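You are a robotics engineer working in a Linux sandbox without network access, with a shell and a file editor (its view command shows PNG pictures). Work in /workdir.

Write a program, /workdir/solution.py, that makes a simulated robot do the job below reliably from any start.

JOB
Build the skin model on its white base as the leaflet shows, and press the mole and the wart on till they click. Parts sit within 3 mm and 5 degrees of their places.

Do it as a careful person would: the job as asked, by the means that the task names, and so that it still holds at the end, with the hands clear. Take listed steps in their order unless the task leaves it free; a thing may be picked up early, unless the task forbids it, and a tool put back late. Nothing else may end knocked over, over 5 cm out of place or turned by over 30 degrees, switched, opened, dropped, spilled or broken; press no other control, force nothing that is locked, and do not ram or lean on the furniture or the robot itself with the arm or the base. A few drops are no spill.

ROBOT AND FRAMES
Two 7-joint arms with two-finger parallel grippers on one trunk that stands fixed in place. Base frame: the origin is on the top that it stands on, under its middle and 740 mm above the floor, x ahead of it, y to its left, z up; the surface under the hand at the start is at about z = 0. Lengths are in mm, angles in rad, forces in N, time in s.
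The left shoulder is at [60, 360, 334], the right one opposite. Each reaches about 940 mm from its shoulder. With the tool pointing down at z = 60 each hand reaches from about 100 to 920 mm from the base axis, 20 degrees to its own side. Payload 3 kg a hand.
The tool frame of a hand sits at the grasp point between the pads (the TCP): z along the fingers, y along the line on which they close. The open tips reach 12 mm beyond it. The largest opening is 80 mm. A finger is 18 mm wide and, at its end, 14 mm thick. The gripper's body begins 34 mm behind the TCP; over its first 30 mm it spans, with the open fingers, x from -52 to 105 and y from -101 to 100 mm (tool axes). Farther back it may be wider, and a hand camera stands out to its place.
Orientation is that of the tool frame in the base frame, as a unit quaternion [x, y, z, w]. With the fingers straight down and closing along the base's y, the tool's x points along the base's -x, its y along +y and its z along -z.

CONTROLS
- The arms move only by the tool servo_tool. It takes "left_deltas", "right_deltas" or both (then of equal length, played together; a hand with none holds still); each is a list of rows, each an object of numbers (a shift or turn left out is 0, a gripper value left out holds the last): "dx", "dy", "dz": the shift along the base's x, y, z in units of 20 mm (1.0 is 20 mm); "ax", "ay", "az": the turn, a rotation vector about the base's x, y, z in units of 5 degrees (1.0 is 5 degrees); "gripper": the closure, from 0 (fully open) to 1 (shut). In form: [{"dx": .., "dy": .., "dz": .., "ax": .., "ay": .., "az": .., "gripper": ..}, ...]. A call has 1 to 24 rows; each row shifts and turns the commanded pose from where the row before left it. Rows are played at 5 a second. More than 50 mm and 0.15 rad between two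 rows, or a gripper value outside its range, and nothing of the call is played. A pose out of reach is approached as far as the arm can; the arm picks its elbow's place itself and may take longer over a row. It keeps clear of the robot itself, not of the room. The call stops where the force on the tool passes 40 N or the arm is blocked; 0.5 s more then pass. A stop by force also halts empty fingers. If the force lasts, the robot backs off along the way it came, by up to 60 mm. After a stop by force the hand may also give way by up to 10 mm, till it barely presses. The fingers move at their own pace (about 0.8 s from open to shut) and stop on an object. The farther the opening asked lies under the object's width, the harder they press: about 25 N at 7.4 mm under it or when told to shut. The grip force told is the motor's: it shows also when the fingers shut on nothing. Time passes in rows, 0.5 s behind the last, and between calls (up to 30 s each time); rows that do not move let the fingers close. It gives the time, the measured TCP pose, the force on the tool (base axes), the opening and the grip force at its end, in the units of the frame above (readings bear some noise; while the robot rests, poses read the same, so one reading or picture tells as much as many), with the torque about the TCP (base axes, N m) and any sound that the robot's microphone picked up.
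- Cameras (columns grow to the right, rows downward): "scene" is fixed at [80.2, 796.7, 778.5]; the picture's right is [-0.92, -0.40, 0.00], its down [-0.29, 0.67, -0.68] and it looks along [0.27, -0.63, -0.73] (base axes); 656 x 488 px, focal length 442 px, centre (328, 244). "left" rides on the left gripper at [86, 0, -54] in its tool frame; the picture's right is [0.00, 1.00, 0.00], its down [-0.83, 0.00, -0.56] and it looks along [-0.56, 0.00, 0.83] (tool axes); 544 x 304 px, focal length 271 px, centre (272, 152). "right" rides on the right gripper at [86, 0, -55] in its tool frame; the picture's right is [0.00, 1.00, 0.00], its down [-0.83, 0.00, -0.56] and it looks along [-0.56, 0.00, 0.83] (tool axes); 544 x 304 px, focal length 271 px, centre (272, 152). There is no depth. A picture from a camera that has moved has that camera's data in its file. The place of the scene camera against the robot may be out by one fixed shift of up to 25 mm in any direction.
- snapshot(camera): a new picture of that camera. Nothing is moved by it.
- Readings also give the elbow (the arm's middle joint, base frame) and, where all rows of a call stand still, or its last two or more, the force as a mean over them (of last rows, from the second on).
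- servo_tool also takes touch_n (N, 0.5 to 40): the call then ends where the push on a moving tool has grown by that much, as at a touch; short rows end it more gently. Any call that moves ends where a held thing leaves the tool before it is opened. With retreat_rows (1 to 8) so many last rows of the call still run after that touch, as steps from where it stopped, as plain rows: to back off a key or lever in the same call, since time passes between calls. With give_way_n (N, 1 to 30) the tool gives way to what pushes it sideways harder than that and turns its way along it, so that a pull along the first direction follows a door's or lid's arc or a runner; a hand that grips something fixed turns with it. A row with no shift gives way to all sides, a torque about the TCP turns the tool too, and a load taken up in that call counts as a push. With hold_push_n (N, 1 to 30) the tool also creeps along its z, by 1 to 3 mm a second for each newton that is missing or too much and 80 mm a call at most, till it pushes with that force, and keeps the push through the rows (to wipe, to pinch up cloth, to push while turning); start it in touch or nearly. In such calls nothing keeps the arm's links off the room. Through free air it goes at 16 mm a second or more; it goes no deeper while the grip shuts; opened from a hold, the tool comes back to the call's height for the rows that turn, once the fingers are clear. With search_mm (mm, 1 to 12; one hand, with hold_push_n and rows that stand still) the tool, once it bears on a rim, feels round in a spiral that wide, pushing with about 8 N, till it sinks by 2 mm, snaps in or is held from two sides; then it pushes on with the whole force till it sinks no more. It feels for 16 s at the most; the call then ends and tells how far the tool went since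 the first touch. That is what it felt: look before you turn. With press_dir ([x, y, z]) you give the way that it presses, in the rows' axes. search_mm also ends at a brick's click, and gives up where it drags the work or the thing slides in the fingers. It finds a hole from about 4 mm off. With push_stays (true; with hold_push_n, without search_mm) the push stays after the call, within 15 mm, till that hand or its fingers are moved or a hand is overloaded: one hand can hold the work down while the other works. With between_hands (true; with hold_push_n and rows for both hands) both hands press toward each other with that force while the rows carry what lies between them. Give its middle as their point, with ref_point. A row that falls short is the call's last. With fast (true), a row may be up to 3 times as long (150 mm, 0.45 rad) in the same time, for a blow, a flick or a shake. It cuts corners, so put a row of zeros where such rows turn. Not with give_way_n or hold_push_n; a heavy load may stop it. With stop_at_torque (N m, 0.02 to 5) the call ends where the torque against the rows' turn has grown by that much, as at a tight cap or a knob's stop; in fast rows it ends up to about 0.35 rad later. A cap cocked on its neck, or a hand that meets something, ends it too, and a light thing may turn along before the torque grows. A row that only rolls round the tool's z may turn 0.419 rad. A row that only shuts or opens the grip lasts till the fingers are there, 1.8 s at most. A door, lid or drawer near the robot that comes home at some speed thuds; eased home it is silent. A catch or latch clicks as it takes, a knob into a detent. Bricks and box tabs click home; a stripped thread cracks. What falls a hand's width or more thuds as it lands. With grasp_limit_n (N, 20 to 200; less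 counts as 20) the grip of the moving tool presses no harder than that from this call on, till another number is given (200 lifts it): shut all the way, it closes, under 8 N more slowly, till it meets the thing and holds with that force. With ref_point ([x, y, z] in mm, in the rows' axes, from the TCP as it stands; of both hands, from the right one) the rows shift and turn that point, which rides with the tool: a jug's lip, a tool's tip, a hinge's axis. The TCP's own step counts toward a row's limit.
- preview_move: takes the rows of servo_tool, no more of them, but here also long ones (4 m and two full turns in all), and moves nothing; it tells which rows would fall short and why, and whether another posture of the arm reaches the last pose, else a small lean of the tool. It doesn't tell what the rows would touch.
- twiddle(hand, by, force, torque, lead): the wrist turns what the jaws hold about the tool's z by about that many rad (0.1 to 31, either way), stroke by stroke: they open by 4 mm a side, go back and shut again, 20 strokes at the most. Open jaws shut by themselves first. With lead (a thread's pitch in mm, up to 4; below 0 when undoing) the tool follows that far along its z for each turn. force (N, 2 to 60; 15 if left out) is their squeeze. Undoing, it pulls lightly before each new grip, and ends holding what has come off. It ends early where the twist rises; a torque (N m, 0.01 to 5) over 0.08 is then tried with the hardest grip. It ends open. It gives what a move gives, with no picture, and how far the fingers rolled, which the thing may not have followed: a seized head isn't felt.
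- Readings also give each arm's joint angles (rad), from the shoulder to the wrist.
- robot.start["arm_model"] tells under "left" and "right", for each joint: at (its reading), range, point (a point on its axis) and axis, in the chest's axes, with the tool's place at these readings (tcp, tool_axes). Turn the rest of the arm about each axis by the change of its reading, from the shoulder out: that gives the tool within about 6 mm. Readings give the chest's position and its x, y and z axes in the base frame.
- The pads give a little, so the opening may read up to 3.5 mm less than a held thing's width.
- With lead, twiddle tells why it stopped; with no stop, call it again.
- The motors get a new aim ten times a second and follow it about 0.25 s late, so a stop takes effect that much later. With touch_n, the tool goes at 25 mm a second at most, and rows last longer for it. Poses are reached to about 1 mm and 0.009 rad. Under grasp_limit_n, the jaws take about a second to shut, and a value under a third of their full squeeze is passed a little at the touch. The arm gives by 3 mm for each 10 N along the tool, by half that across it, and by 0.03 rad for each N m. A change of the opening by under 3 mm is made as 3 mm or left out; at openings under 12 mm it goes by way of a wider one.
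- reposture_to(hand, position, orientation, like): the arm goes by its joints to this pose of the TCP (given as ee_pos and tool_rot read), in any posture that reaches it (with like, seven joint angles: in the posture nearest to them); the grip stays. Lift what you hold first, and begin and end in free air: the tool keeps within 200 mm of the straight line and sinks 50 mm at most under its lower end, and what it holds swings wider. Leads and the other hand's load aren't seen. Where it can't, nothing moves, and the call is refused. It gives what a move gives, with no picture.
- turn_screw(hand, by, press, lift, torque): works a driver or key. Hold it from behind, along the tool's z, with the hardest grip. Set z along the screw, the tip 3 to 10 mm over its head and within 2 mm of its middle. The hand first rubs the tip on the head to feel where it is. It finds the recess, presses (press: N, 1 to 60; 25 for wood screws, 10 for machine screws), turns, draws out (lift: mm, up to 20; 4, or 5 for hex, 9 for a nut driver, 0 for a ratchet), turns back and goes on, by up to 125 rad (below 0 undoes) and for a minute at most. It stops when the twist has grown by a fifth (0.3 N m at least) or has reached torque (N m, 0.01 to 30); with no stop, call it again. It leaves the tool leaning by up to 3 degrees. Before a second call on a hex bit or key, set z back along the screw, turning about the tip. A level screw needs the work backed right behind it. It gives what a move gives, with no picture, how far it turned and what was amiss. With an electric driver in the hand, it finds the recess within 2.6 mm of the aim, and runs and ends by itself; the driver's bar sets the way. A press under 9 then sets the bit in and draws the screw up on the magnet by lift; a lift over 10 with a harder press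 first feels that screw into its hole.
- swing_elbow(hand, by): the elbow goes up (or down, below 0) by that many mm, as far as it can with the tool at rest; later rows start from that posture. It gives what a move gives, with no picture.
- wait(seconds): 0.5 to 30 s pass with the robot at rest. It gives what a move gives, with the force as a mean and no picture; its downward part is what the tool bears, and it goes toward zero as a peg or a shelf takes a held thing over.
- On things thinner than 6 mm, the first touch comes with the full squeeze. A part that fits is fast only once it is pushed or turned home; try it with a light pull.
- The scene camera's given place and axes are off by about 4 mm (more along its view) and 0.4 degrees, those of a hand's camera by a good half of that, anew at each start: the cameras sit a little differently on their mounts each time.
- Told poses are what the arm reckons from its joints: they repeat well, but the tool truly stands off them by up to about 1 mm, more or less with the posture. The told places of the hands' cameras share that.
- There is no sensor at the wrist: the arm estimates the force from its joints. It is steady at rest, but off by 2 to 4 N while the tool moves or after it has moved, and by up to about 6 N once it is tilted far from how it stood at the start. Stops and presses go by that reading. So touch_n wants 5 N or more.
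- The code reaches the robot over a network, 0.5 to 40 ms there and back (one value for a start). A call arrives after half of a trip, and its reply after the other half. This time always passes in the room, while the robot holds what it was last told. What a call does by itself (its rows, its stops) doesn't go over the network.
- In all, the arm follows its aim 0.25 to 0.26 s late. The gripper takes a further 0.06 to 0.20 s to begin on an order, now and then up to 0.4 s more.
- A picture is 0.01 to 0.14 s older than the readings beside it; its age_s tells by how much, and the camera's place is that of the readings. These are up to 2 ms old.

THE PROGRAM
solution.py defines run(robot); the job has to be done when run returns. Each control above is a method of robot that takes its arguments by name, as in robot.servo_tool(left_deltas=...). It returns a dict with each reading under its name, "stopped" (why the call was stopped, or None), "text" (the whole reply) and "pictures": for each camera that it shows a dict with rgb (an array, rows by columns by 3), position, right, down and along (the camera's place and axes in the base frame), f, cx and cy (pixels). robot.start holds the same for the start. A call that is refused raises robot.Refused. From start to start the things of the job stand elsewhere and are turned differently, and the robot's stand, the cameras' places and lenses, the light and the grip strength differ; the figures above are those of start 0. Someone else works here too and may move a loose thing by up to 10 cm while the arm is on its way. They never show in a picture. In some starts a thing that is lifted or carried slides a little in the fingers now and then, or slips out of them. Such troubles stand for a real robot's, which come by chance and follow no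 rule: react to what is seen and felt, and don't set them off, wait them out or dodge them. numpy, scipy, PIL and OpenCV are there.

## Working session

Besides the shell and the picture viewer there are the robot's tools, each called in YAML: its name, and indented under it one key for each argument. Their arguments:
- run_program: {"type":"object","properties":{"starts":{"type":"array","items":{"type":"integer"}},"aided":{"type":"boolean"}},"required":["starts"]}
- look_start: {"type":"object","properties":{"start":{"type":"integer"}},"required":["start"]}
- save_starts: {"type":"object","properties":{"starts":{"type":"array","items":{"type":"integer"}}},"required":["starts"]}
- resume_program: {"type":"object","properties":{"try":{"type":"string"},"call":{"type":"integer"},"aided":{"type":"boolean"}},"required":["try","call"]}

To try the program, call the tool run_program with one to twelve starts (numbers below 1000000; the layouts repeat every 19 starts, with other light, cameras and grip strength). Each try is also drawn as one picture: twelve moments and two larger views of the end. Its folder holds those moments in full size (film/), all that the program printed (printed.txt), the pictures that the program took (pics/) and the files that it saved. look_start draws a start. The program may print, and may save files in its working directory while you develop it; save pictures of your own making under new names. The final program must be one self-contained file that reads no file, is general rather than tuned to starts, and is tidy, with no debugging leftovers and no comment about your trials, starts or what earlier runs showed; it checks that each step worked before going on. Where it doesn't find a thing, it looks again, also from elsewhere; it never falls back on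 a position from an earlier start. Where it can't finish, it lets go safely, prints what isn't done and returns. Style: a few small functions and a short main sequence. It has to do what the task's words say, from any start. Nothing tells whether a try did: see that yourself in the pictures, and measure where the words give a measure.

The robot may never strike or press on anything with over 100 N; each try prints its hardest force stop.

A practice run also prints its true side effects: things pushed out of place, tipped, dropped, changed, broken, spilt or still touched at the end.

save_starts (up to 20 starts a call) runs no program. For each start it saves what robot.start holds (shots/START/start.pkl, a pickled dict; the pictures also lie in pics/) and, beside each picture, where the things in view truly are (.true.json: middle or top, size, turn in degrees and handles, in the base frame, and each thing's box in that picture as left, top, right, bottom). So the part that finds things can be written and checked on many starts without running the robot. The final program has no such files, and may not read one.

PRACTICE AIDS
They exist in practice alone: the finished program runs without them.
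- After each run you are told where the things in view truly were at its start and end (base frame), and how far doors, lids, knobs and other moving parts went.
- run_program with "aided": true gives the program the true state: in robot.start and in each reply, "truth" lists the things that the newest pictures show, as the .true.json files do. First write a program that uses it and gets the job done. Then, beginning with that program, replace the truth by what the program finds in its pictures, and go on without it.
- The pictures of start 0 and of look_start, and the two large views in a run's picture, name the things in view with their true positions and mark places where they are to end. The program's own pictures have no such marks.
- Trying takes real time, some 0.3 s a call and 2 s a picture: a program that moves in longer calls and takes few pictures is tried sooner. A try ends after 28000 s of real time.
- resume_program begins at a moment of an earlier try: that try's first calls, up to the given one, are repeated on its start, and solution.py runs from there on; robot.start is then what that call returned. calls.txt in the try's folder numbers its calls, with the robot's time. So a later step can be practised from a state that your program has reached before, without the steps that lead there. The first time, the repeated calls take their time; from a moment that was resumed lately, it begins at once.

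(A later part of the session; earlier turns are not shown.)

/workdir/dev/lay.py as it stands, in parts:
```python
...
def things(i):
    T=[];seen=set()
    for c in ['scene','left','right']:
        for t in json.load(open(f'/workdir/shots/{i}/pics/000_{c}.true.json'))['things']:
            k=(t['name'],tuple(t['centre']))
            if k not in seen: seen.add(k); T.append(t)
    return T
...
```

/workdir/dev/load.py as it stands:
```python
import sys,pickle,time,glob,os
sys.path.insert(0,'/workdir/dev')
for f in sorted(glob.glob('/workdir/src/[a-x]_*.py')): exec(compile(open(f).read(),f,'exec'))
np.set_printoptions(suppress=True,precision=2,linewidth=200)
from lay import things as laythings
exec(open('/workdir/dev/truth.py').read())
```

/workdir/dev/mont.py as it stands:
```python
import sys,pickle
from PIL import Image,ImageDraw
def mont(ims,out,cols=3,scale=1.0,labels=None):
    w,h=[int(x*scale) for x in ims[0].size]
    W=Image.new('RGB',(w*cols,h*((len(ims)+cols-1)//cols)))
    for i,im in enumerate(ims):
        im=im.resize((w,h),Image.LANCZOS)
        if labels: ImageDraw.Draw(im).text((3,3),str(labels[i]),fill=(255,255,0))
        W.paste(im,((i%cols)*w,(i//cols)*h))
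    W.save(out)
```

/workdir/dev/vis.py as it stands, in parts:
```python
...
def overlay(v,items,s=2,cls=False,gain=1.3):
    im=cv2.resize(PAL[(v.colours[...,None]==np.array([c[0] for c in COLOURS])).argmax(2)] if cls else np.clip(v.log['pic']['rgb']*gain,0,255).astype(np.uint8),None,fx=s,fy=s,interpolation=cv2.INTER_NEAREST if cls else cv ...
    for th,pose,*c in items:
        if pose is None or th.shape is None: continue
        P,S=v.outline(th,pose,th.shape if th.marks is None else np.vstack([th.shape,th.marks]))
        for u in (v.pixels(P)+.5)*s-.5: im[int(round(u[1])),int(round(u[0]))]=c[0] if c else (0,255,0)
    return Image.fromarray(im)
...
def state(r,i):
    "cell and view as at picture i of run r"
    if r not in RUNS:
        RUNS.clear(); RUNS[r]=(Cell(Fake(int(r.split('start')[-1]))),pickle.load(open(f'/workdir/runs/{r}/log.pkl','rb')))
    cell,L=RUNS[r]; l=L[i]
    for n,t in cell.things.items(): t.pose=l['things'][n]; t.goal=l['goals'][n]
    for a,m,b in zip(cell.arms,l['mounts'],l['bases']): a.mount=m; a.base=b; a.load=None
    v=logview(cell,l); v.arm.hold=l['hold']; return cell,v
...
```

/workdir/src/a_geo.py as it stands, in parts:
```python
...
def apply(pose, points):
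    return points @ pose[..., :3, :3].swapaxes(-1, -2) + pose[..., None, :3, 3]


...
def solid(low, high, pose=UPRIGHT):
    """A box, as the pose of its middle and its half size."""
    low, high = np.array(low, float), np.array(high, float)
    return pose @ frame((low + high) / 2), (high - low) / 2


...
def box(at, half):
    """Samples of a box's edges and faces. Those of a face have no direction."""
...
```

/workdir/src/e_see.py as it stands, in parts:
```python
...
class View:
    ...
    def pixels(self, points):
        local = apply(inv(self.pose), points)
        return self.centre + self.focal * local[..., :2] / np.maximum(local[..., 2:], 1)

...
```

```bash
cd /workdir; cat src/g_find.py src/h_track.py
```

```text
# ---------------------------------------------------------------- finding things

def viewpoints(arm, point, distance, thing=None):
    """Postures from which the camera has the point in sight, with their costs and headings."""
    headings, tilts, extra = grid(np.arange(0, 360, 30) + arm.cell.random.uniform(0, 30), (-15, 0, 20), (0, 70)).T
    tools = np.array([aimed(point, heading, tilt) @ frame(-arm.lens[:3, 3] - (distance + more) * arm.lens[:3, 2])
                      for heading, tilt, more in zip(headings, tilts, extra)])
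    postures, costs = arm.reach([tools], arm.outline(), need=12)
    return postures, costs + extra / 35 + np.abs(tilts - 10) / 30 + 6 * hidden(point, (tools @ arm.lens)[:, :3, 3], arm.cell.boxes(but=thing)), headings


def look_round(arms, point, distance, count, thing=None):
    """Views of the point from several sides, by the arm that gets there best."""
    options = {arm: viewpoints(arm, point, distance, thing) for arm in arms}
    arm = min(arms, key=lambda arm: np.minimum(np.sort(options[arm][1])[:6], 20).sum())
    (postures, costs, headings), views = options[arm], []
    while len(views) < count and costs.min() < np.inf:
        best = costs.argmin()
        arm.travel(postures[best])
        views.append(arm.look())
        nearness = np.cos(np.radians(headings - headings[best]))
        costs += np.where(nearness > 0, 4, 1) * nearness ** 2
        costs[best] = np.inf
    return views


def spun(thing, pose):
    """The pose at each of the turns on the spot that look different."""
    centre = pose[:3, 3] if abs(pose[2, 2]) > 0.9 else middle(thing, pose)
    alike_all_round = thing.axis is not None and abs(pose[2, :3] @ thing.axis) > 0.9
    return [pose] if alike_all_round else [frame(centre, yaw * Z) @ frame(-centre) @ pose for yaw in range(0, 360, 30)]


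def patches(view, thing):
    """The area and a middle pixel of each patch of the thing's colour. Unless it is upset, only of those with the table round them."""
    mask = cv2.morphologyEx(np.uint8(view.mask(thing.colours) > 0.5), cv2.MORPH_OPEN, np.ones((3, 3)))
    count, labels, stats, centres = cv2.connectedComponentsWithStats(mask)
    around = (cv2.dilate(np.uint16(labels), np.ones((15, 15))) * (1 - mask)).ravel()
    free = (np.bincount(around, view.mask('table').ravel() - 0.25, count) > 0) | (thing.name == 'tub') | thing.upset
    return [(stats[i, 4], centres[i]) for i in range(1, count) if free[i] and stats[i, 4] > 25]


def agreed_point(views, view, pixel, thing):
    """The point on a pixel's ray at which the other views show the thing's colour most."""
    points = view.at_height(pixel, np.arange(3, 130, 2))
    votes = sum(other.profiles(cv2.GaussianBlur(other.mask(thing.colours), (0, 0), 3), points, 0 * points, [0]).ravel() * other.shows(points, thing)
                for other in views if other is not view)
    return np.average(points, 0, (votes + 1e-3) ** 8 * np.ones(len(points)))


def on_patches(views, view, thing):
    """Poses that put the thing on a patch of its colour and of about its size: on the table, or, if it is upset, above it as well."""
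    for area, pixel in patches(view, thing):
        above = [agreed_point(views, view, pixel, thing)] if thing.upset else []
        for stance in thing.stances if thing.upset else thing.stances[:1]:
            inner = middle(thing, stance)
            for point in [view.at_height(pixel, inner[2])] + [point for point in above if point[2] > inner[2] + 3]:
                full = cv2.contourArea(cv2.convexHull(np.float32(view.pixels(apply(stance, thing.shape[::5, 0]) - inner + point))))
                if 0.2 * full < area < 2 * full and -50 < point[0] < 800 and abs(point[1]) < 900 and view.shows(point[None], thing)[0]:
                    yield from spun(thing, frame(point - inner) @ stance)


def guesses(cell, views, thing):
    """Poses to start from: in its seats, stuck above its goal, or free."""
    if thing.name == 'leaflet':
        return [frame((x, y, 0), -90 * Z) for x, y in grid((560, 630, 700), range(-400, 401, 100))]
    rest = cell.things['rest'].pose
    seats = [] if rest is None else [pose for seat in thing.seats for pose in spun(thing, rest @ seat)]
    stuck = [] if thing.goal is None else [raised(thing.goal, height) for height in (0, 7, 14, 21)]
    core = np.pad(0.4 * thing.hull.mean(0) + 0.6 * thing.hull, ((0, 0), (0, 1)))
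    free = [pose for view in views for pose in on_patches(views, view, thing) if cell.room(placed(pose[None], core), {thing: None}) > 0]
    return seats + stuck + free


def on_table(thing, pose):
    """Whether the pose is one of the thing's stances."""
    heights = np.sort(apply(np.array([pose, *thing.stances]), thing.shape[:, 0])[..., 2])
    return thing.name == 'leaflet' or np.abs(heights[1:] - heights[0]).max(1).min() < 0.3


def leeway(thing, pose):
    return ON_TABLE if on_table(thing, pose) else ANYHOW if thing.upset else SEATED


def distinct(poses):
    kept = []
    for pose in poses:
        if not any(norm(pose[:3, 3] - old[:3, 3]) < 6 and np.abs(pose - old)[:3, :3].max() < 0.2 for old in kept):
            kept.append(pose)
    return kept


def merit(views, thing, pose):
    details = np.mean([sharpness(view, thing, pose) + marked(view, thing, pose) / 100 for view in views])
    return details + likeness(views, thing, pose)[0] + 0.08 * on_table(thing, pose)


def best_pose(cell, views, thing, starts, enough):
    """Of the poses that the starts lead to, that in which the views show the thing best; None if none is good enough."""
    twins = [middle(twin, twin.pose) for twin in cell.parts if twin is not thing and twin.colours == thing.colours and twin.pose is not None]
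    found = []
    for start in distinct(starts):
        near = [view for view in views if view.shows(apply(start, thing.shape[::7, 0]), thing).mean() > 0.1]
        if near:
            pose = fit(near, thing, start, (50, 25, 12, 6, 3) if thing.name == 'leaflet' else (10, 5, 3), True, leeway(thing, start))
            if all(norm(middle(thing, pose) - twin) > 15 for twin in twins):
                share, seen = likeness(near, thing, pose)
                found.append((share * seen / (seen + 0.3), pose))
    found.sort(key=lambda entry: -entry[0])
    find.score=found[0][0] if found else 0; find.n=len(found)  #DBG
    rivals = [refine(views, thing, pose, leeway(thing, pose)) for pose in distinct(pose for score, pose in found if score > max(enough, found[0][0] - 0.2))]
    find.all=rivals  #DBG
    return max(rivals, key=lambda pose: merit(views, thing, pose), default=None)


def find(cell, views, thing, enough=0.5):
    return best_pose(cell, views, thing, guesses(cell, views, thing), enough)


def calibrate(views, base):
    """Finds how the camera sits on the hand, and where that hand has the base."""
    pose = fit(views, base, base.pose, (12, 8, 5), True, mount=(3, 3, 3, 0.5, 0.5, 0.5))
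    return fit(views, base, pose, (4, 3, 2, 2), freedom=(40, 40, 0.5, 0.1, 0.1, 30), mount=(3, 3, 3, 0.5, 0.5, 0.5))


# ---------------------------------------------------------------- keeping track of the table

LOOKOUTS = ((160, 580, 0), (500, 560, 0), (700, 480, 90), (470, 130, 0), (200, 130, 0))


def overview(cell):
    return [view for arm in cell.arms for x, y, z in LOOKOUTS for view in look_round([arm], np.array([x, y * arm.outward, z]), 470, 1)]


def find_all(cell, views, things, rounds=3):
    """Finds the things, with a new round of views while one is missing."""
    for attempt in range(rounds):
        if attempt and any(thing.pose is None for thing in things):
            views += overview(cell)
        for thing in things:
            thing.pose = find(cell, views, thing) if thing.pose is None else thing.pose


def gauge(arm, base):
    """Has the arm measure the base and its own camera. Returns the views."""
    views = []
    for _ in range(3):
        views += look_round([arm], base.pose[:3, 3] + 30 * Z, 260, 5, base)
        arm.mount = UPRIGHT
        arm.base = calibrate(views, base) if views else base.pose
        if likeness(views, base, arm.base)[0] > 0.6:
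            return views
    raise Trouble(f'the {arm.side} camera does not show the base')


def survey(cell):
    leaflet, tub, base, rest = (cell.things[name] for name in ('leaflet', 'tub', 'base', 'rest'))
    for arm in cell.arms:
        x, y, z = arm.pose[:3, 3]
        arm.go(aimed((min(x, 440), y, max(z, 310)), 0), 30)
    cell.floor = 280
    views = overview(cell)
    find_all(cell, views, [leaflet, base])
    if base.pose is None or leaflet.pose is None:
        raise Trouble('the base or the leaflet is not to be seen')
    cell.floor = 150
    for arm in cell.arms[::-1]:
        views += gauge(arm, base)
        base.pose = arm.base
    find_all(cell, views, [tub, rest], 2)
    if rest.pose is not None:
        views += look_round(cell.arms, rest.pose[:3, 3] + 30 * Z, 280, 2, rest)
        rest.pose = best_pose(cell, views, rest, spun(rest, rest.pose), 0)
    find_all(cell, views, cell.parts)
    cell.floor = 0


def notice(cell, views):
    """Follows the loose things that someone has moved."""
    for thing in [cell.things['rest']] + cell.parts:
        if thing.goal is None and thing.pose is not None and not thing.upset and not shown_at(views, thing, thing.pose):
            pose = find(cell, views, thing, 0.7)
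            if pose is not None and norm(pose[:3, 3] - thing.pose[:3, 3]) < 140:
                thing.pose = pose


def inspect(cell, part):
    """Measures the part's pose in close views; tells whether it is there."""
    part.near = middle(part, part.pose)
    views = look_round(cell.arms, part.near, 150 + 0.6 * np.ptp(part.hull, axis=0).max(), 4 if part.upset else 2, part)
    notice(cell, views)
    starts = spun(part, part.pose) if part.goal is None else [part.pose]
    pose = best_pose(cell, views, part, starts + (guesses(cell, views, part) if part.upset else []), 0.35)
    part.pose = part.pose if pose is None else pose
    return pose is not None and len(views) > 1 and norm(middle(part, pose) - part.near) < 50 and shown_at(views, part, pose)


def locate(cell, part):
    """Makes sure where the part is. Where it isn't as thought, looks for it near by and then everywhere."""
    for attempt in range(5):
        part.upset |= attempt > 1
        if attempt or part.pose is None:
            views = overview(cell) if attempt > 2 or part.near is None else look_round(cell.arms, part.near, 330, 3, part)
            notice(cell, views)
            pose = find(cell, views, part)
            part.pose = part.pose if pose is None else pose
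        if part.pose is not None and inspect(cell, part):
            return
    raise Lost(f'the {part.name} is not to be found')


def confirm(arm, part):
    """The part's pose by a picture from where the hand is."""
    views = [arm.look()]
    pose = fit(views, part, part.pose, (6, 3, 2), freedom=(1, 1, 0, 0, 0, 1))
    if not shown_at(views, part, pose) or np.abs(apply(pose - part.pose, part.hull)).max() > 6:
        raise Trouble(f'the {part.name} has moved')
    return pose


def seen_hold(arm):
    """The pose in the tool frame in which the camera shows the held part."""
    closing = np.degrees(np.arctan2(-arm.pose[0, 1], arm.pose[1, 1]))
    return inv(arm.pose) @ refine([arm.look()], arm.load, arm.pose @ arm.first_hold, SLIDING, frame(arm.pose[:3, 3], closing * Z))


def check_hold(arm):
    """Makes sure that the part is in the fingers, and allows for how it has slid since it was taken."""
    if arm.reading('finger_gap') < 2.5:
        raise Trouble(f'the {arm.load.name} is not in the fingers')
    arm.hold = seen_hold(arm) @ inv(arm.first_seen) @ arm.first_hold
```

```bash
cd /workdir; cat src/i_job.py; cat dev/z_dbg.py dev/butter.py dev/truth.py dev/brief.sh
```

```text
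# ---------------------------------------------------------------- handling the parts

NUDGES = ((0, 0), (0, 0), (1.5, 0), (-1.5, 0), (0, 1.5), (0, -1.5), (2, 2), (-2, -2), (2, -2), (-2, 2))


def grasp(way, part):
    arm, grip, before = way.arm, way.grip, inv(way.arm.pose) @ part.pose
    arm.fingers(0)
    if not 2.5 < arm.reading('finger_gap') < grip.width + 3:
        arm.fingers(grip.width + way.spread)
        raise Trouble(f'the fingers missed the {part.name}')
    arm.hold = arm.first_hold = frame((before - inv(grip.pose))[:3, 3] * (1, 0, 1)) @ inv(grip.pose)
    arm.load, part.pose = part, None
    arm.first_seen = seen_hold(arm)


def pick(way, part):
    arm, rise = way.arm, headroom(way.arm.cell, part, part.pose)
    arm.fingers(way.grip.width + way.spread)
    arm.travel(way.start)
    part.pose = confirm(arm, part)
    height = (part.pose @ way.grip.pose)[2, 3]
    try:
        arm.go(raised(part.pose @ way.grip.pose, rise))
        part.pose = confirm(arm, part)
        arm.settle(raised(part.pose @ way.grip.pose, rise))
        if not (arm.sink(height + 8, 3) and arm.sink(height, 1.5)):
            raise Trouble(f'something is in the way to the {part.name}')
        confirm(arm, part)
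        arm.way_back = way._replace(target=part.pose, end=way.start, drop=0, final=False)
        grasp(way, part)
    finally:
        arm.leave(height + rise)


def lower(arm, seat, top, beyond):
    """Feels its way down from top to a little beyond the seat; tells whether it got there."""
    for height, pace in (max(top - 12, seat + 4), 1), (seat + 4, 2.5), (seat - beyond, 0.5):
        if not arm.sink(height, pace):
            break
    return arm.pose[2, 3] < seat + 3.5


def press(arm):
    """Presses down till it clicks, as hard as a push fit may take, and eases off again."""
    for _ in range(14):
        if not arm.cell.clicked and arm.reading('force')[2] < 31:
            arm.check(arm.shift(-Z, pace=0.5))
    arm.check(arm.shift(0.3 * max(0, arm.reading('force')[2]) * Z, pace=2))


def press_with_tips(arm, cap):
    apex = apply(cap.pose, cap.shape[:, 0])[:, 2].max() * Z + cap.pose[:3, 3] * (1, 1, 0)
    tool, tip = arm.pose, np.array([-9 * np.clip(10 * arm.pose[2, 0], -1, 1), 0, 12])
    tool[:3, 3] = apex - tool[:3, :3] @ tip
    arm.rise(tool[2, 3] + 8)
    arm.fingers(0)
    arm.settle(raised(tool, 8))
    arm.sink(tool[2, 3] - 3, 0.5, 8)
    press(arm)
    arm.rise(tool[2, 3] + 8)


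def insert(way, part):
    """Brings the held part down to its target, a little to one side where it catches."""
    arm, drop, rise = way.arm, way.drop, headroom(way.arm.cell, part, way.target)
    for x, y in NUDGES:
        arm.go(frame((x, y, rise)) @ way.target @ inv(arm.hold))
        check_hold(arm)
        tool = frame((x, y, 0)) @ way.target @ inv(arm.hold)
        arm.settle(raised(tool, rise))
        if lower(arm, tool[2, 3] + drop, tool[2, 3] + rise, -2 if way.final and part.clicks else 1.5 * (not drop)):
            return tool[2, 3] + rise
        arm.rise(tool[2, 3] + rise)
    arm.leave(0)
    raise Trouble(f'the {part.name} does not go in')


def put(way, part):
    arm, cell = way.arm, way.arm.cell
    part.goal = way.target if way.final else None
    arm.travel(way.end)
    cell.clicked = False
    top = insert(way, part)
    if way.final and part.clicks:
        press(arm)
    arm.fingers(way.grip.width + TO_LEAVE)
    arm.load, part.pose, part.upset = None, way.target, part.upset and not way.final
    if way.final and part.clicks and not cell.clicked:
        arm.rise(top)
        press_with_tips(arm, part)
    arm.leave(top)


def let_go(arm):
    """Frees the hand: takes what it still holds back to where it came from, or else sets it down gently."""
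    part = arm.load
    if part:
        arm.fingers(0)
    if part and arm.reading('finger_gap') > 2.5:
        try:
            return put(arm.way_back, part)
        except Trouble:
            height = arm.pose[2, 3]
            if arm.reading('finger_gap') > 2.5:
                arm.sink(0, 1.5)
                arm.fingers(arm.way_back.grip.width + TO_LEAVE)
                arm.leave(height)
    if part:
        arm.load, part.near, part.upset = None, arm.pose[:3, 3] * (1, 1, 0), True
        arm.rise(150)


def in_place(part, allowance):
    """Whether the part was seen at its goal, within that share of the tolerance."""
    if part.goal is None or part.clicks:
        return False
    shift, turn = change(part.goal, part.pose)
    if part.axis is not None:
        turn = np.degrees(np.cross(part.goal[:3, :3] @ part.axis, part.pose[:3, :3] @ part.axis))
    return norm(shift[:2]) < 3 and abs(shift[2]) < 3 and norm(turn) < 5 and abs(turn[2]) < 5 * allowance


def install(cell, part):
    """Looks where the part is and moves it on, till it is seen in its place."""
    for attempt in range(9):
        try:
            locate(cell, part)
            if in_place(part, 0.4 + 0.15 * attempt):
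                return
            way = choose(cell, part)
            pick(way, part)
            put(way, part)
            if way.final and part.clicks and cell.clicked:
                return
        except Trouble as trouble:
            for arm in cell.arms:
                arm.setbacks += [arm.pose] * ('left the tool' not in str(trouble))
                let_go(arm)
            if isinstance(trouble, Lost):
                raise
            print(f'Once more, as {trouble}.')
    raise Trouble(f'the {part.name} could not be put in its place')


def run(robot):
    cell = Cell(robot)
    to_do = list(cell.parts)
    try:
        survey(cell)
        for storey in cell.storeys:
            for part in storey:
                install(cell, part)
                to_do.remove(part)
            for part in storey[:-1]:
                if not part.clicks:
                    install(cell, part)
        for arm in cell.arms:
            arm.park()
    except Trouble as trouble:
        print(f"Stopped, as {trouble}. Not done: {', '.join(part.name for part in to_do) or 'the last check'}.")

import pickle,sys,time,traceback
np.set_printoptions(suppress=True,precision=1,linewidth=200)
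LOG=[]; TR=[[]]; CELL=[None]; DBG=[]
def say(*a): DBG.append('%4.0f #%d c%d '%(CELL[0].now['t'],len(LOG)-1,NC[0])+' '.join(str(x) for x in a))
NC=[0]
_call=Cell.call
def call(s,control,**k):
    CELL[0]=s
    try: r=_call(s,control,**k)
    except s.robot.Refused as e: say('refused',control,str(e)[:80]); raise
    finally: NC[0]+=1
    if r.get('truth'): TR[0]=r['truth']
    if r.get('heard'): say('heard',r['heard'])
    if r.get('stopped'): say('stop',sys._getframe(3).f_code.co_name,r['stopped'][:110],[ (a.pose[:3,3],a.reading('force')) for a in s.arms if a.side+'_deltas' in k or k.get('hand')==a.side])
    return r
Cell.call=call
def look(arm):
    r=arm.cell.call('snapshot',camera=arm.side); f=sys._getframe(1); names=[]
    while f and f.f_code.co_name not in('run','_run'): names.append(f.f_code.co_name); part=f.f_locals.get('part'); f=f.f_back
    LOG.append(dict(tag=' '.join(n for n in names if n not in('wrap','<listcomp>','look_round')),part=CUR[0],hand=arm.side,pic=r['pictures'][arm.side],pose=arm.pose,truth=r.get('truth'),gap=float(arm.reading('finger_gap')),hold=arm.hold if arm.load else None,q=arm.joints,
        things={n:t.pose for n,t in arm.cell.things.items()},goals={n:t.goal for n,t in arm.cell.things.items()},mounts=[a.mount for a in arm.cell.arms],bases=[a.base for a in arm.cell.arms]))
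    return View(arm,r['pictures'][arm.side])
Arm.look=look; CUR=['']
def terr(th,pose,truth=None):
    c=[t for t in truth or TR[0] if t['name'] in TN and th.name in TN[t['name']]]
    if not c or pose is None: return '-'
    t=min(c,key=lambda t:norm(t['centre']-middle(th,pose))); T=true_pose(t)
    d=apply(pose,(th.hull.min(0)+th.hull.max(0))[None]/2)[0]-t['centre']; y=change(T,pose)[1][2] if t['tilt']<20 else 0
    if th.name in('base','rest','leaflet'): d=(pose@inv(T)@np.r_[t['centre'],1])[:3]-t['centre']
    if th.name in('artery','vein'): y=(np.degrees(np.arctan2(pose[1,1],pose[0,1])-np.arctan2(T[1,1],T[0,1]))+90)%180-90
    if th.name in('mole','wart','tub'): y=0
    return 'err %s tilt %s/%.0f'%(np.r_[d,y],t['tilt'],np.degrees(np.arccos(np.clip(pose[2,2],-1,1))))
def hook(name,after):
    f=globals()[name]
    def wrap(*a,**k):
        try: r=f(*a,**k)
        except Trouble as e: say('TROUBLE in',name,e); raise
        after(r,*a); return r
    globals()[name]=wrap
tl=lambda T:np.degrees(np.arccos(np.clip(-T[2,2],-1,1)))*np.sign(T[2,0])
def _survey(r,cell):
    seen=list({(t['name'],tuple(t['centre'])):t for l in LOG for t in l['truth'] or []}.values())
    for n,t in cell.things.items():
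        if n!='wall': say('survey',n,None if t.pose is None else t.pose[:3,3],terr(t,t.pose,seen))
    for a in cell.arms: say('gauge',a.side,terr(cell.things['base'],a.base,seen),'mount',*change(UPRIGHT,a.mount))
hook('survey',_survey)
hook('inspect',lambda r,cell,p:say('inspect',p.name,r,'%.2f'%find.score,middle(p,p.pose),*(['up',p.pose[2,:3]] if p.upset else []),terr(p,p.pose),*(('off goal',*change(p.goal,p.pose)) if p.goal is not None else ())))
hook('confirm',lambda r,arm,p:say('  confirm',terr(p,r)))
hook('check_hold',lambda r,arm:say('  hold',terr(arm.load,arm.pose@arm.hold),'gap',arm.reading('finger_gap'),'slid',*change(arm.first_hold,arm.hold)))
hook('choose',lambda w,cell,p:say('choose',p.name,w.arm.side,'%.1f'%w.cost,w.grip.pose[:3,3],'tilt %d>%d'%(tl(p.pose@w.grip.pose),tl(w.target@w.grip.pose)),'tight'*(w.spread<10),'' if w.final else 'RELAY %s up %s'%(w.target[:3,3],w.target[2,:3])))
hook('lower',lambda r,arm,seat,*a:say('  lower',r,'%.1f'%(arm.pose[2,3]-seat),arm.reading('force')))
hook('press',lambda r,arm:say('  press',arm.cell.clicked,arm.reading('force'),'grip',arm.reading('gripper_force')))
for n in ('pick','put','locate'): hook(n,lambda *a:0)
_install=install
def install(cell,part): CUR[0]=part.name; _install(cell,part); say('DONE',part.name)
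_run=run
def run(robot):
    t0=time.process_time()
    try: _run(robot)
    except Exception: print(traceback.format_exc()[-600:])
    finally:
        say('end cpu %.0f'%(time.process_time()-t0)); open('dbg.txt','w').write('\n'.join(DBG)+'\n'); pickle.dump(LOG,open('log.pkl','wb'))

# development only: drop parts on purpose
DROPPED={}; _put=put; BR=[None]
def put(way,part):
    arm=way.arm
    if BR[0] is None: BR[0]=np.random.default_rng(int(abs(arm.cell.robot.start['left_ee_pos'][0])*10)+SEED)
    rng=BR[0]
    if way.final and any(k in part.name for k in DROP) and part.name not in DROPPED and sys._getframe(1).f_code.co_name!='let_go':
        DROPPED[part.name]=1; part.goal=way.target; R=arm.route(way.end); R=np.vstack([np.linspace(a,b,3+int(20*np.abs(a-b).max())) for a,b in zip(R,R[1:])])
        k=int(np.clip(rng.uniform(-.25,1.0),0,.98)*(len(R)-1))
        if k: arm.travel(R[k])
        P=arm.forward(R[k:k+2])[0]; d=unit((P[1]-P[0])[:3,3])*rng.uniform(0,1.0); row=dict(dx=d[0],dy=d[1],dz=max(0,d[2]),ax=rng.normal(0,.4),ay=rng.normal(0,.4),az=rng.normal(0,.4))
        say('BUTTER',part.name,(arm.pose@arm.hold)[:3,3])
        arm.servo([dict(row,gripper=max(0,1-(way.grip.width+14)/80))]+[row]*2); arm.servo([{}]*2)
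        raise Trouble('the held thing left the tool (on purpose)')
    _put(way,part)
_install2=install
def install(cell,part):
    try: _install2(cell,part)
    except Trouble as e:
        say('FAILED',part.name,e); print('FAILED',part.name,e)
        if part.name in('fat','dermis','skin'): raise
TN={'fat layer':['fat'],'dermis layer':['dermis'],'outer skin layer':['skin'],'hair follicle':['left follicle','right follicle'],'sweat gland':['gland'],'model artery':['artery'],'model vein':['vein'],'model hair':['left hair','right hair'],'model mole':['mole'],'model wart':['wart'],'skin model base':['base'],'model parts rest':['rest'],'leaflet':['leaflet'],'model wipes tub':['tub']}
def true_pose(t):
    n=TN[t['name']][0]; c=np.array(t['centre'],float); off=np.array([0,0,-t['size'][2]/2])
    if 'foll' in n or n=='gland': off[1]=1.5
    if 'hair' in n: off[0]=-6.5
    if n in('artery','vein'): off[2]=0
    T=frame(c,t['yaw']*Z)@frame(off)
    if abs(T[2,3])<0.8: T[2,3]=0
    return T
def set_truth(cell,truth):
    used={}
    for t in truth:
        if t['name'] not in TN: continue
        k=used.get(t['name'],0); used[t['name']]=k+1
        if k<len(TN[t['name']]): cell.things[TN[t['name']][k]].pose=true_pose(t)
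#!/bin/bash
# brief.sh run [pattern]: the main lines of a run's log
grep -vE "survey|gauge|  confirm|  hold|TROUBLE in (put|pick|locate)|  lower True|stop sink|DONE|heard .*snap" /workdir/runs/$1/dbg.txt | grep -E "${2:-.}" | sed -E 's/ +/ /g; s/\[ /[/g; s/ \]/]/g; s/\.([] ])/\1/g; s/-0([] ])/0\1/g; s/ c[0-9]+ / /; s/^ ?[0-9]+ //' | cut -c1-${3:-135} | awk '{k=$2 $3 $4 $5; if(k!=p2||k!~/TROUBLE|inspect/||n<2)print; n=(k==p2)?n+1:0; p2=p1; p1=k}'
```

```bash
cd /workdir; mkdir -p old/src5; cp src/* old/src5/; cat dev/vis.py dev/show.py dev/t13.py; dev/brief.sh 023_start3 | sed -n '/gland/p' | head -40
```

```text
exec(open('/workdir/dev/load.py').read())
from PIL import Image
from mont import mont
class Fake:
    class Refused(Exception): pass
    def __init__(s,i): s.start=pickle.load(open(f'/workdir/shots/{i%19}/start.pkl','rb'))
def logview(cell,l):
    arm=cell.arms[l['hand']=='right']
    cell.now[arm.side+'_ee_pos']=l['pose'][:3,3]; cell.now[arm.side+'_tool_rot']=Rotation.from_matrix(l['pose'][:3,:3]).as_quat(); cell.now[arm.side+'_finger_gap']=l['gap']
    v=View(arm,l['pic']); v.log=l; return v
PAL=np.array([dict(table=(90,120,150),white=(255,255,255),beige=(220,190,120),brown=(110,50,20),black=(0,0,0),yellow=(255,230,0),orange=(255,120,0),pink=(255,140,170),purple=(160,0,200),teal=(0,200,170),red=(255,0,0),blue=(0,0,255))[c[0]] for c in COLOURS],np.uint8)
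def overlay(v,items,s=2,cls=False,gain=1.3):
    im=cv2.resize(PAL[(v.colours[...,None]==np.array([c[0] for c in COLOURS])).argmax(2)] if cls else np.clip(v.log['pic']['rgb']*gain,0,255).astype(np.uint8),None,fx=s,fy=s,interpolation=cv2.INTER_NEAREST if cls else cv2.INTER_CUBIC)
    for th,pose,*c in items:
        if pose is None or th.shape is None: continue
        P,S=v.outline(th,pose,th.shape if th.marks is None else np.vstack([th.shape,th.marks]))
        for u in (v.pixels(P)+.5)*s-.5: im[int(round(u[1])),int(round(u[0]))]=c[0] if c else (0,255,0)
    return Image.fromarray(im)
def loadrun(r):
    r=glob.glob(f'/workdir/runs/{r}')[0]; L=pickle.load(open(r+'/log.pkl','rb')); n=int(r.split('start')[-1]); cell=Cell(Fake(n))
    seen={}
    for t in [t for l in L for t in l['truth'] or []]+laythings(n%19): seen[(t['name'],tuple(t['centre']))]=t
    return cell,L,list(seen.values())
def err(th,pose,truth):
    c=[true_pose(t) for t in truth if t['name'] in TN and th.name in TN[t['name']]]
    if not c: return None
    T=min(c,key=lambda T:norm(T[:3,3]-pose[:3,3])); d,w=change(T,pose); y=w[2]
    if th.name in('artery','vein'): y=(np.degrees(np.arctan2(pose[1,1],pose[0,1])-np.arctan2(T[1,1],T[0,1]))+90)%180-90
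    if th.name in('mole','wart','tub'): y=0
    return np.r_[T[:3,:3].T@d if th.name not in('mole','wart') else d,y]
LAY=pickle.load(open('/workdir/dev/layouts.pkl','rb'))
RUNS={}
def state(r,i):
    "cell and view as at picture i of run r"
    if r not in RUNS:
        RUNS.clear(); RUNS[r]=(Cell(Fake(int(r.split('start')[-1]))),pickle.load(open(f'/workdir/runs/{r}/log.pkl','rb')))
    cell,L=RUNS[r]; l=L[i]
    for n,t in cell.things.items(): t.pose=l['things'][n]; t.goal=l['goals'][n]
    for a,m,b in zip(cell.arms,l['mounts'],l['bases']): a.mount=m; a.base=b; a.load=None
    v=logview(cell,l); v.arm.hold=l['hold']; return cell,v
def believed(cell,v):
    th=cell.things[v.log['part']]; return th,(v.log['pose']@v.log['hold'] if v.log['hold'] is not None else th.pose)
# usage: show.py run i,j,k [crop] [cls]
exec(open('/workdir/dev/vis.py').read())
ims=[];lab=[]; crop=int(sys.argv[2]); cls=int(sys.argv[3]); cols=int(sys.argv[4])
for spec in sys.argv[1].split('+'):
  r,ii=spec.split(':')
  for i in map(int,ii.split(',')):
    cell,v=state(r,i); th,P=believed(cell,v) if v.log['part'] else (None,None)
    for c in range(cls+1):
        s=(3 if crop<70 else 2) if crop else 1
        im=overlay(v,[(th,P)] if crop else [(t,t.pose) for t in cell.things.values()],s,c==1)
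        if crop:
            u=np.clip(v.pixels(middle(th,P)[None])[0],crop,np.array([544,304])-crop)*s; im=im.crop((int(u[0]-crop*s),int(u[1]-crop*s),int(u[0]+crop*s),int(u[1]+crop*s)))
        ims.append(im); lab.append(f"{r[4:]} {i} {v.log['part']} "+('%.2f %.2f'%likeness([v],th,P) if P is not None else ''))
mont(ims,'/workdir/v/m.png',cols,min(1,1600/cols/ims[0].size[0]),lab)
# stance recognition on the drop pictures
exec(open('/workdir/dev/vis.py').read()); from drops import drops
np.set_printoptions(suppress=True,precision=1,linewidth=200)
keys=sys.argv[1].split(','); far=int(sys.argv[2]); ims=[];lab=[]
for r,name,t,ii in drops(*([sys.argv[3].split(',')] if len(sys.argv)>3 else [])):
    if not any(k in name for k in keys): continue
    if far: ii=[i-3 for i in ii]
    views=[state(r,i)[1] for i in ii]; cell=RUNS[r][0]; th=cell.things[name]; th.upset=True; t0=time.time()
    P=find(cell,views,th,0.35)
    if P is None: print(r[9:],ii[0],name,'NONE %.2f'%find.score); continue
    def d(p): return 'up%s z%.0f m%.2f(s%.2f k%.0f l%.2f)'%(p[2,:3].round(1),middle(th,p)[2],merit(views,th,p),np.mean([sharpness(v,th,p) for v in views]),np.mean([marked(v,th,p) for v in views]),likeness(views,th,p)[0])
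    R=sorted(find.all,key=lambda p:-merit(views,th,p)); o=[p for p in R if norm((p-P)[:3,:3 if not th.clicks and 'ei' not in name and 'rt' not in name else 3][:,2 if th.clicks else slice(None)])>0.5]
    c=apply(P,(th.hull.min(0)+th.hull.max(0))[None]/2)[0]
    print(r[9:],ii[0],name[-6:],'t%d'%t['tilt'],c-t['centre'],d(P),'|',d(o[0]) if o else '',find.n,len(R),'%.0fs'%(time.time()-t0),flush=True)
    for v in views:
        crop=int(25+np.ptp(th.hull,axis=0).max()*.55); s=2 if crop<60 else 1; u=np.clip(v.pixels(c[None])[0],crop,np.array([544,304])-crop)*s
        im=overlay(v,[(th,P)],s); 
        if th.relief is not None:
            a=np.array(im); 
            for x,y in ((v.pixels(apply(P,th.relief))+.5)*s).astype(int): a[max(0,y-1):y+1,max(0,x-1):x+1]=(255,0,0)
            im=Image.fromarray(a)
        ims.append(im.crop((int(u[0]-crop*s),int(u[1]-crop*s),int(u[0]+crop*s),int(u[1]+crop*s))).resize((170,170))); lab.append(f'{r[9:]} {ii[0]}')
mont(ims,'/workdir/v/m.png',9,1,lab)
#134 inspect gland True 0.79 [365.8 371.1 17] err [0.4 -0.5 0 0.6] tilt 0/0
#134 choose gland right 2.8 [0 0 38] tilt 0>0 
#138 BUTTER gland [327.5 198.4 157.1]
#145 inspect gland True 0.88 [328 198.8 17] up [0 0 1] err [0.6 0 0 -0.2] tilt 0/0 off goal [55.7 149.1 -58.1] [0 0 30.6]
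#145 choose gland right 2.6 [0 0 38] tilt 0>0 
#152 inspect gland False 0.00 [272.2 49.6 75.1] err [-0.4 -0.4 0.1 0.2] tilt 0/0 off goal [0 0 0] [0 0 0]
#157 inspect gland True 0.76 [272.3 50 74.2] err [-0.3 -0.1 -0.8 0.8] tilt 0/0 off goal [0.1 0.3 -0.8] [0 -0.1 0.5]
#181 inspect gland False 0.81 [272.4 49.6 73.6] err [-0.2 -0.4 -1.4 0.4] tilt 0/0 off goal [0.2 -0.1 -1.4] [0 -0.1 0.2]
#186 inspect gland False 0.00 [272.4 49.6 73.6] err [-0.2 -0.4 -1.4 0.4] tilt 0/0 off goal [0.2 -0.1 -1.4] [0 -0.1 0.2]
#193 inspect gland True 0.81 [273.1 50.3 74.5] up [0 0 1] err [0.4 0.3 -0.6 0.6] tilt 0/3 off goal [1.6 0.6 -0.5] [-0.2 -2.5 0.4]
```

```bash
cd /workdir; cat dev/plan3.py dev/plan4.py; ls runs | tail -30; du -sh runs; df -h . | tail -1
```

```text
exec(open('/workdir/dev/vis.py').read())
names=sys.argv[2].split(',')
for n in map(int,sys.argv[1].split(',')):
    cell=Cell(Fake(n)); set_truth(cell,LAY[n]); base=cell.things['base'].pose
    if len(sys.argv)>3:
        for a in cell.arms: a.parked=np.array(eval(sys.argv[3]))
    for a in cell.arms: a.base=base; cell.now[a.side+'_joint angles']=a.parked
    s=''
    for p in cell.parts:
        if p.pose is None: s+=f' [{p.name} unknown]'
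        elif any(k in p.name for k in names):
            for k in range(3):
                try: w=choose(cell,p)
                except Trouble as e: s+=f' [{p.name} NONE]'; break
                g=w.grip.pose
                s+=' | %s %s %.1f z%d t%d'%(p.name,w.arm.side[0],w.cost,g[2,3],np.degrees(np.arccos(-g[2,2]))) if w.cost>6 or k or not w.final else ''
                if w.final: break
                s+=' RELAY %s'%w.target[:3,3].round(); p.pose=w.target
        p.pose=base@p.place
    print(n,s,flush=True)
# offline: recover from every stance at random places
exec(open('/workdir/dev/vis.py').read())
names=sys.argv[2].split(','); rng=np.random.default_rng(int(sys.argv[3]) if len(sys.argv)>3 else 0)
for n in map(int,sys.argv[1].split(',')):
    cell=Cell(Fake(n)); set_truth(cell,LAY[n]); base=cell.things['base'].pose
    for a in cell.arms: a.base=base; cell.now[a.side+'_joint angles']=a.parked
    for p in cell.parts:
        if p.pose is not None and any(k in p.name for k in names):
          home=p.pose[:3,3]
          for si,st in enumerate(p.stances):
            if st[2,2]>.5: continue
            while 1:
                c=home+(base[:3,3]-home)*rng.uniform(0,1)+rng.normal(0,60,3); P=frame(c*(1,1,0),rng.uniform(0,360)*Z)@frame(-middle(p,st)*(1,1,0))@st
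                H=np.pad(p.hull,((0,0),(0,1))); H=placed(P[None],H); H[...,2]+=.5
                if cell.room(H,{p:None})>0.01 and min(gaps_between(H,a.stand) for a in cell.arms)>0: break
            p.pose=P; p.upset=True; s=f'{n} {p.name} st{si} {c[:2].round()}'; t0=time.time()
            for k in range(5):
                try: w=choose(cell,p)
                except Trouble as e: s+=' NONE'; break
                tl=lambda T:np.degrees(np.arccos(np.clip(-T[2,2],-1,1)))*np.sign(T[2,0])
                s+=' | %s%s %.1f %d>%d'%(w.arm.side[0],'!'*(w.spread<10),w.cost,tl(p.pose@w.grip.pose),tl(w.target@w.grip.pose))
                if w.final: break
                s+=' up%s z%d'%(w.target[2,:3].round().astype(int),w.target[2,3]); p.pose=w.target
            print(s,'%.0fs'%(time.time()-t0),flush=True)
        p.pose=base@p.place
016_start21
016_start22
016_start23
016_start26
016_start28
017_start3
017_start8
018_start10
018_start11
018_start3
018_start8
019_start11
019_start3
020_start3
021_start10
021_start11
021_start13
021_start14
021_start15
021_start16
021_start17
021_start9
022_start15
022_start17
022_start3
022_start5
023_start15
023_start17
023_start3
023_start5
4.4G	runs
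/dev/vda        252G  5.9G   76G   8% /
```

```bash
cd /workdir; export OMP_NUM_THREADS=1; python dev/show.py 023_start3:151,152,180,181,185,186+023_start17:185,186 50 1 8; (python dev/plan3.py 0,1,2,3,4,5,6,7,8,9,10,11,12,13,14,15,16,17,18 fat,artery,vein,dermis,foll,gland,skin,hair,mole,wart > /tmp/plan3.txt 2>&1 &)
```

```text
(no output)
```

View /workdir/v/m.png

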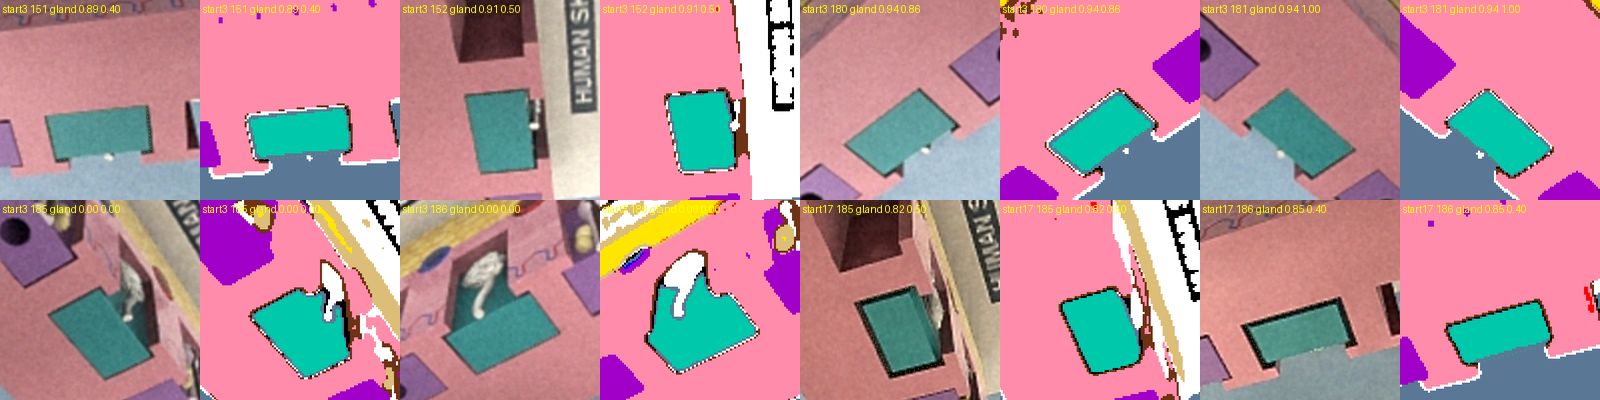

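```bash
cd /workdir; for r in runs/01[5-9]* runs/02[01]*; do [ -f $r/dbg.txt ] && grep -nE "left the tool|not in the fingers" $r/dbg.txt | grep -E "TROUBLE in (put|pick)" | while IFS=: read n rest; do echo "$(basename $r) $(head -$n $r/dbg.txt | grep choose | tail -1 | awk '{print $5,$6}') t=$(echo $rest | awk '{print $1,$2,$6}')"; done; done; cat /tmp/plan3.txt
```

```text
018_start10 fat right t=220 #37 put
018_start10 fat right t=222 #37 put
018_start10 fat right t=265 #46 pick
018_start10 fat right t=268 #46 put
018_start8 skin left t=541 #90 put
018_start8 skin left t=545 #90 put
018_start8 mole left t=755 #126 pick
021_start10 vein left t=332 #55 pick
021_start10 vein left t=336 #55 put
021_start10 left follicle t=504 #86 put
021_start14 fat right t=161 #31 pick
021_start14 fat right t=163 #31 put
021_start14 left hair t=785 #126 put
021_start9 fat left t=208 #37 pick
021_start9 fat left t=210 #37 put
0  | gland l 7.8 z22 t45 RELAY [400. 150.   0.] | gland r 2.8 z38 t0 | right follicle l 7.9 z38 t24 | skin l 6.8 z20 t35 | mole l 7.2 z20 t45
```

```bash
cd /workdir; export OMP_NUM_THREADS=1; python dev/show.py 023_start3:224,226,268,270,274+023_start15:294,295+023_start17:287,288 0 0 3; dev/brief.sh 023_start3 | awk '$1>="#218" && length($1)==4' | head -50; cat /tmp/plan3.txt
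```

```text
#219 BUTTER left hair [454.6 -134.6 173.3]
#219 heard thud
#226 inspect left hair True 0.76 [484.2 -227 9.8] up [0.3 -1 0] err [-0.6 -2 -3.2 0] tilt 90/90 off goal [180.6 -277.9 -55.9] [25.2 90.
#226 TROUBLE in choose no way to bring the left hair to its place
#230 inspect left hair True 0.82 [484.1 -226.6 11.6] up [0.7 -0.7 0] err [-0.1 -1.1 0.2 0] tilt 90/91 off goal [179.9 -278.1 -55] [3 98
#230 TROUBLE in choose no way to bring the left hair to its place
#254 FAILED left hair the left hair could not be put in its place
#256 inspect right hair True 0.84 [481.3 -316.9 57.5] err [-0.6 0.2 -0.3 1.5] tilt 2/1
#256 choose right hair left 2.8 [4 0 77] tilt 0>0 
#260 BUTTER right hair [369.4 -148.8 200.5]
#260 heard thud
#267 inspect right hair True 0.93 [434.6 -235.1 3.2] up [0 1 0] err [-1.5 -0.9 0.2 0] tilt 90/90 off goal [168.5 -195.3 -61.8] [61.9 -7
#267 choose right hair left 8.4 [0 13 54] tilt 24>-66 tight RELAY [272 9.8 65] up [0 0 1]
#270 stop grasp stopped in row 1 (left hand): the force on the tool passed its limit at 40 N (the readings are from after the [(array([
#274 inspect right hair True 0.75 [443.8 -236 4] up [-0.1 1 0] err [-0.4 -0.9 0.5 0] tilt 90/89 off goal [178.3 -196.3 -61.4] [64.6 -68
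#274 TROUBLE in choose no way to bring the right hair to its place
#278 inspect right hair True 0.75 [443.8 -236 3.8] up [0 1 0] err [-0.3 -0.9 0.7 0] tilt 90/90 off goal [178.3 -196.3 -61.3] [62.2 -72.
#278 TROUBLE in choose no way to bring the right hair to its place
#298 FAILED right hair the right hair could not be put in its place
#300 inspect mole True 0.74 [371 340.2 10] err [0 -0.8 0 0] tilt 0/0
#300 choose mole right 2.6 [0 0 20] tilt 0>0 
#304 BUTTER mole [364.9 322.7 98.7]
#304 heard thud
#311 inspect mole True 0.88 [268.9 305.5 10.8] up [-1 0 0] err [3 0.8 2.8 0] tilt 180/90 off goal [-34.3 184.3 -96.3] [-27.7 85.7 4.2]
#311 choose mole left 8.0 [-7 0 18] tilt 57>-32 RELAY [450 150 0] up [0 0 1]
#316 lower False 4.9 [1 0.8 -0.6]
#317 lower False 6.8 [2.2 -0.2 0.2]
#318 lower False 7.2 [2 -0.6 1.9]
#319 lower False 7.0 [2.6 -0.1 -0.2]
#320 lower False 6.8 [2.3 0.9 1.4]
#325 inspect mole True 0.84 [435.8 161.7 10.8] up [-1 0 0] err [1.4 -1.9 2.8 0] tilt 180/90
#325 choose mole left 7.4 [-7 0 18] tilt -32>57 RELAY [400 150 0] up [0 0 1]
#330 lower False 5.6 [0.3 0.8 1.3]
#331 lower False 5.5 [1 1 1]
#332 lower False 5.3 [1.7 0.9 1.2]
#333 lower False 5.4 [0.8 -0.2 1.1]
#334 lower False 5.3 [0.1 0.2 1.2]
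#335 lower False 5.4 [0.7 -0.4 1.6]
#336 lower False 5.4 [1.9 -0.7 1.8]
#337 lower False 5.2 [0.1 0.2 2.1]
#338 lower False 5.5 [0.3 -0.3 3.5]
#339 lower False 4.9 [1 -0.4 1.5]
#344 inspect mole True 0.89 [431.3 160.2 10.8] up [-1 0 0] err [-1.5 -2.1 2.8 0] tilt 180/90
#344 choose mole left 8.5 [-7 0 18] tilt -32>57 RELAY [350 300 0] up [0 0 1]
#349 lower False 4.4 [1.2 1.3 0.3]
#350 lower False 4.4 [0.6 0.8 2.7]
#351 lower False 4.4 [-0.4 1.1 0.6]
#352 lower False 4.3 [-0.4 -0.4 0.9]
#353 lower False 4.3 [-0.6 2.4 0.9]
#354 lower False 4.5 [0.1 -0.2 2.2]
0  | gland l 7.8 z22 t45 RELAY [400. 150.   0.] | gland r 2.8 z38 t0 | right follicle l 7.9 z38 t24 | skin l 6.8 z20 t35 | mole l 7.2 z20 t45
1  | dermis r 6.6 z42 t0 | right follicle l 7.3 z38 t24
2 
```

View /workdir/v/m.png

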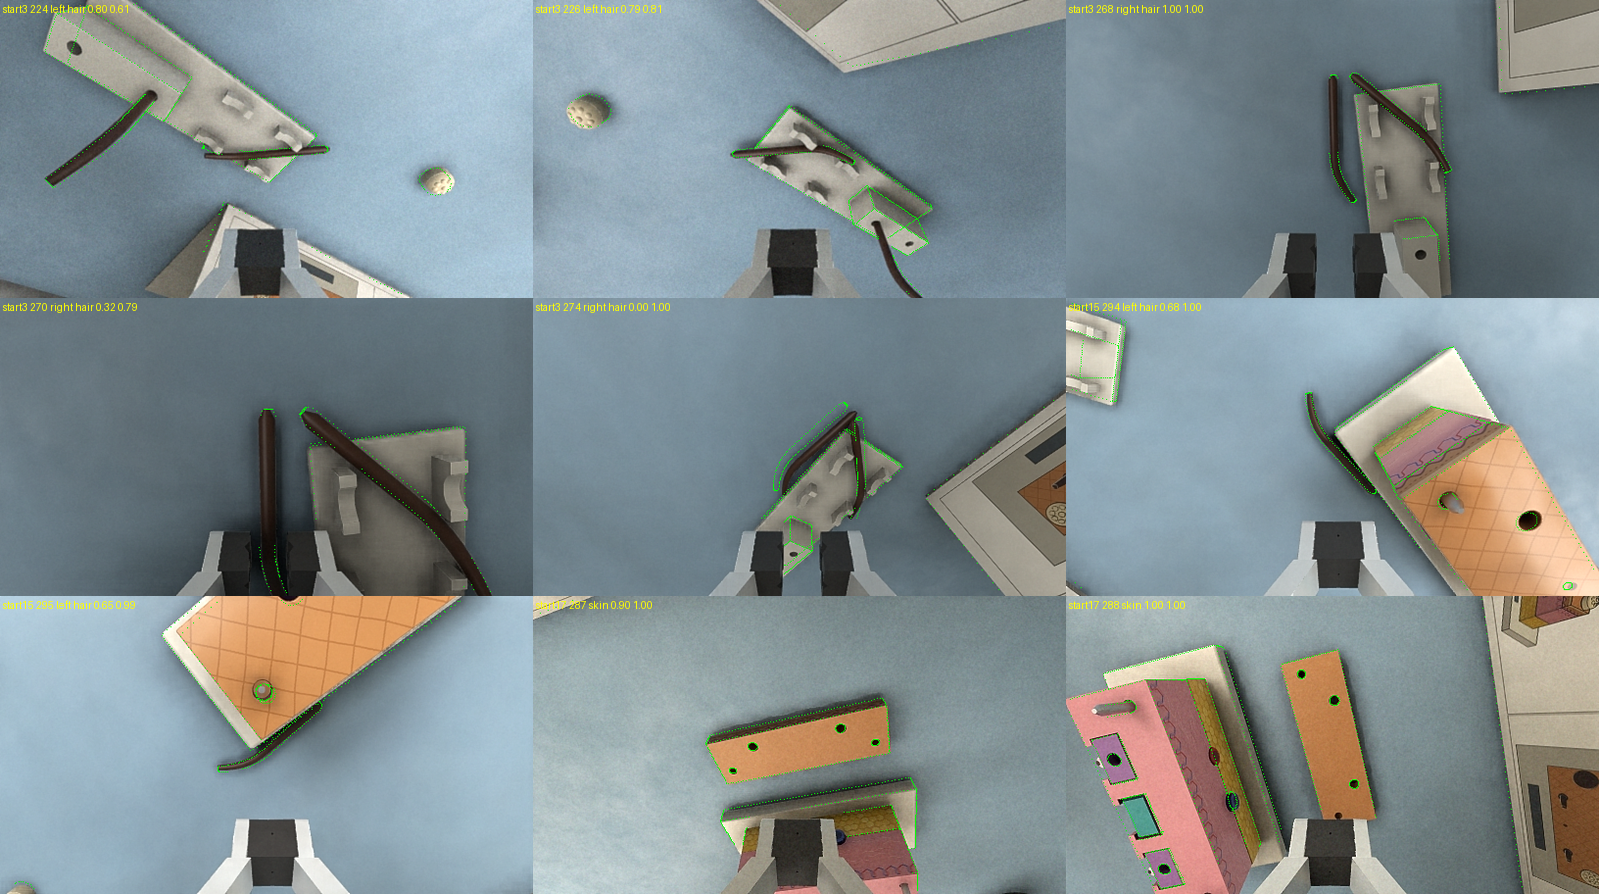

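```bash
cd /workdir; export OMP_NUM_THREADS=1; cat > /tmp/cr.py <<'E'
exec(open('/workdir/dev/vis.py').read())
ims=[]
for r,i in (('023_start3',270),('023_start3',268),('023_start3',224),('023_start3',226)):
    cell,v=state(r,i); th=cell.things['rest']
    th.marks=np.vstack([box(*solid((x-9,y-2.5,4),(x+9,y+2.5,16))) for x in (-66,-21) for y in (-19,19)])
    im=overlay(v,[(th,th.pose)],3); u=v.pixels(apply(th.pose,np.array([[-45,0,10.]])))[0]; c=100 if i>260 else 50
    u=np.clip(u,c,np.array([544,304])-c)*3
    ims.append(im.crop((int(u[0]-3*c),int(u[1]-3*c),int(u[0]+3*c),int(u[1]+3*c))).resize((400,400)))
mont(ims,'/workdir/v/m.png',4,1,['']*4)
E
python /tmp/cr.py; cat /tmp/plan3.txt
```

```text
0  | gland l 7.8 z22 t45 RELAY [400. 150.   0.] | gland r 2.8 z38 t0 | right follicle l 7.9 z38 t24 | skin l 6.8 z20 t35 | mole l 7.2 z20 t45
1  | dermis r 6.6 z42 t0 | right follicle l 7.3 z38 t24
2 
3 
4 
5 
6  | fat r 7.8 z26 t24 RELAY [450.   0.  -0.] | fat r 3.2 z26 t0 | dermis l 6.0 z34 t11
```

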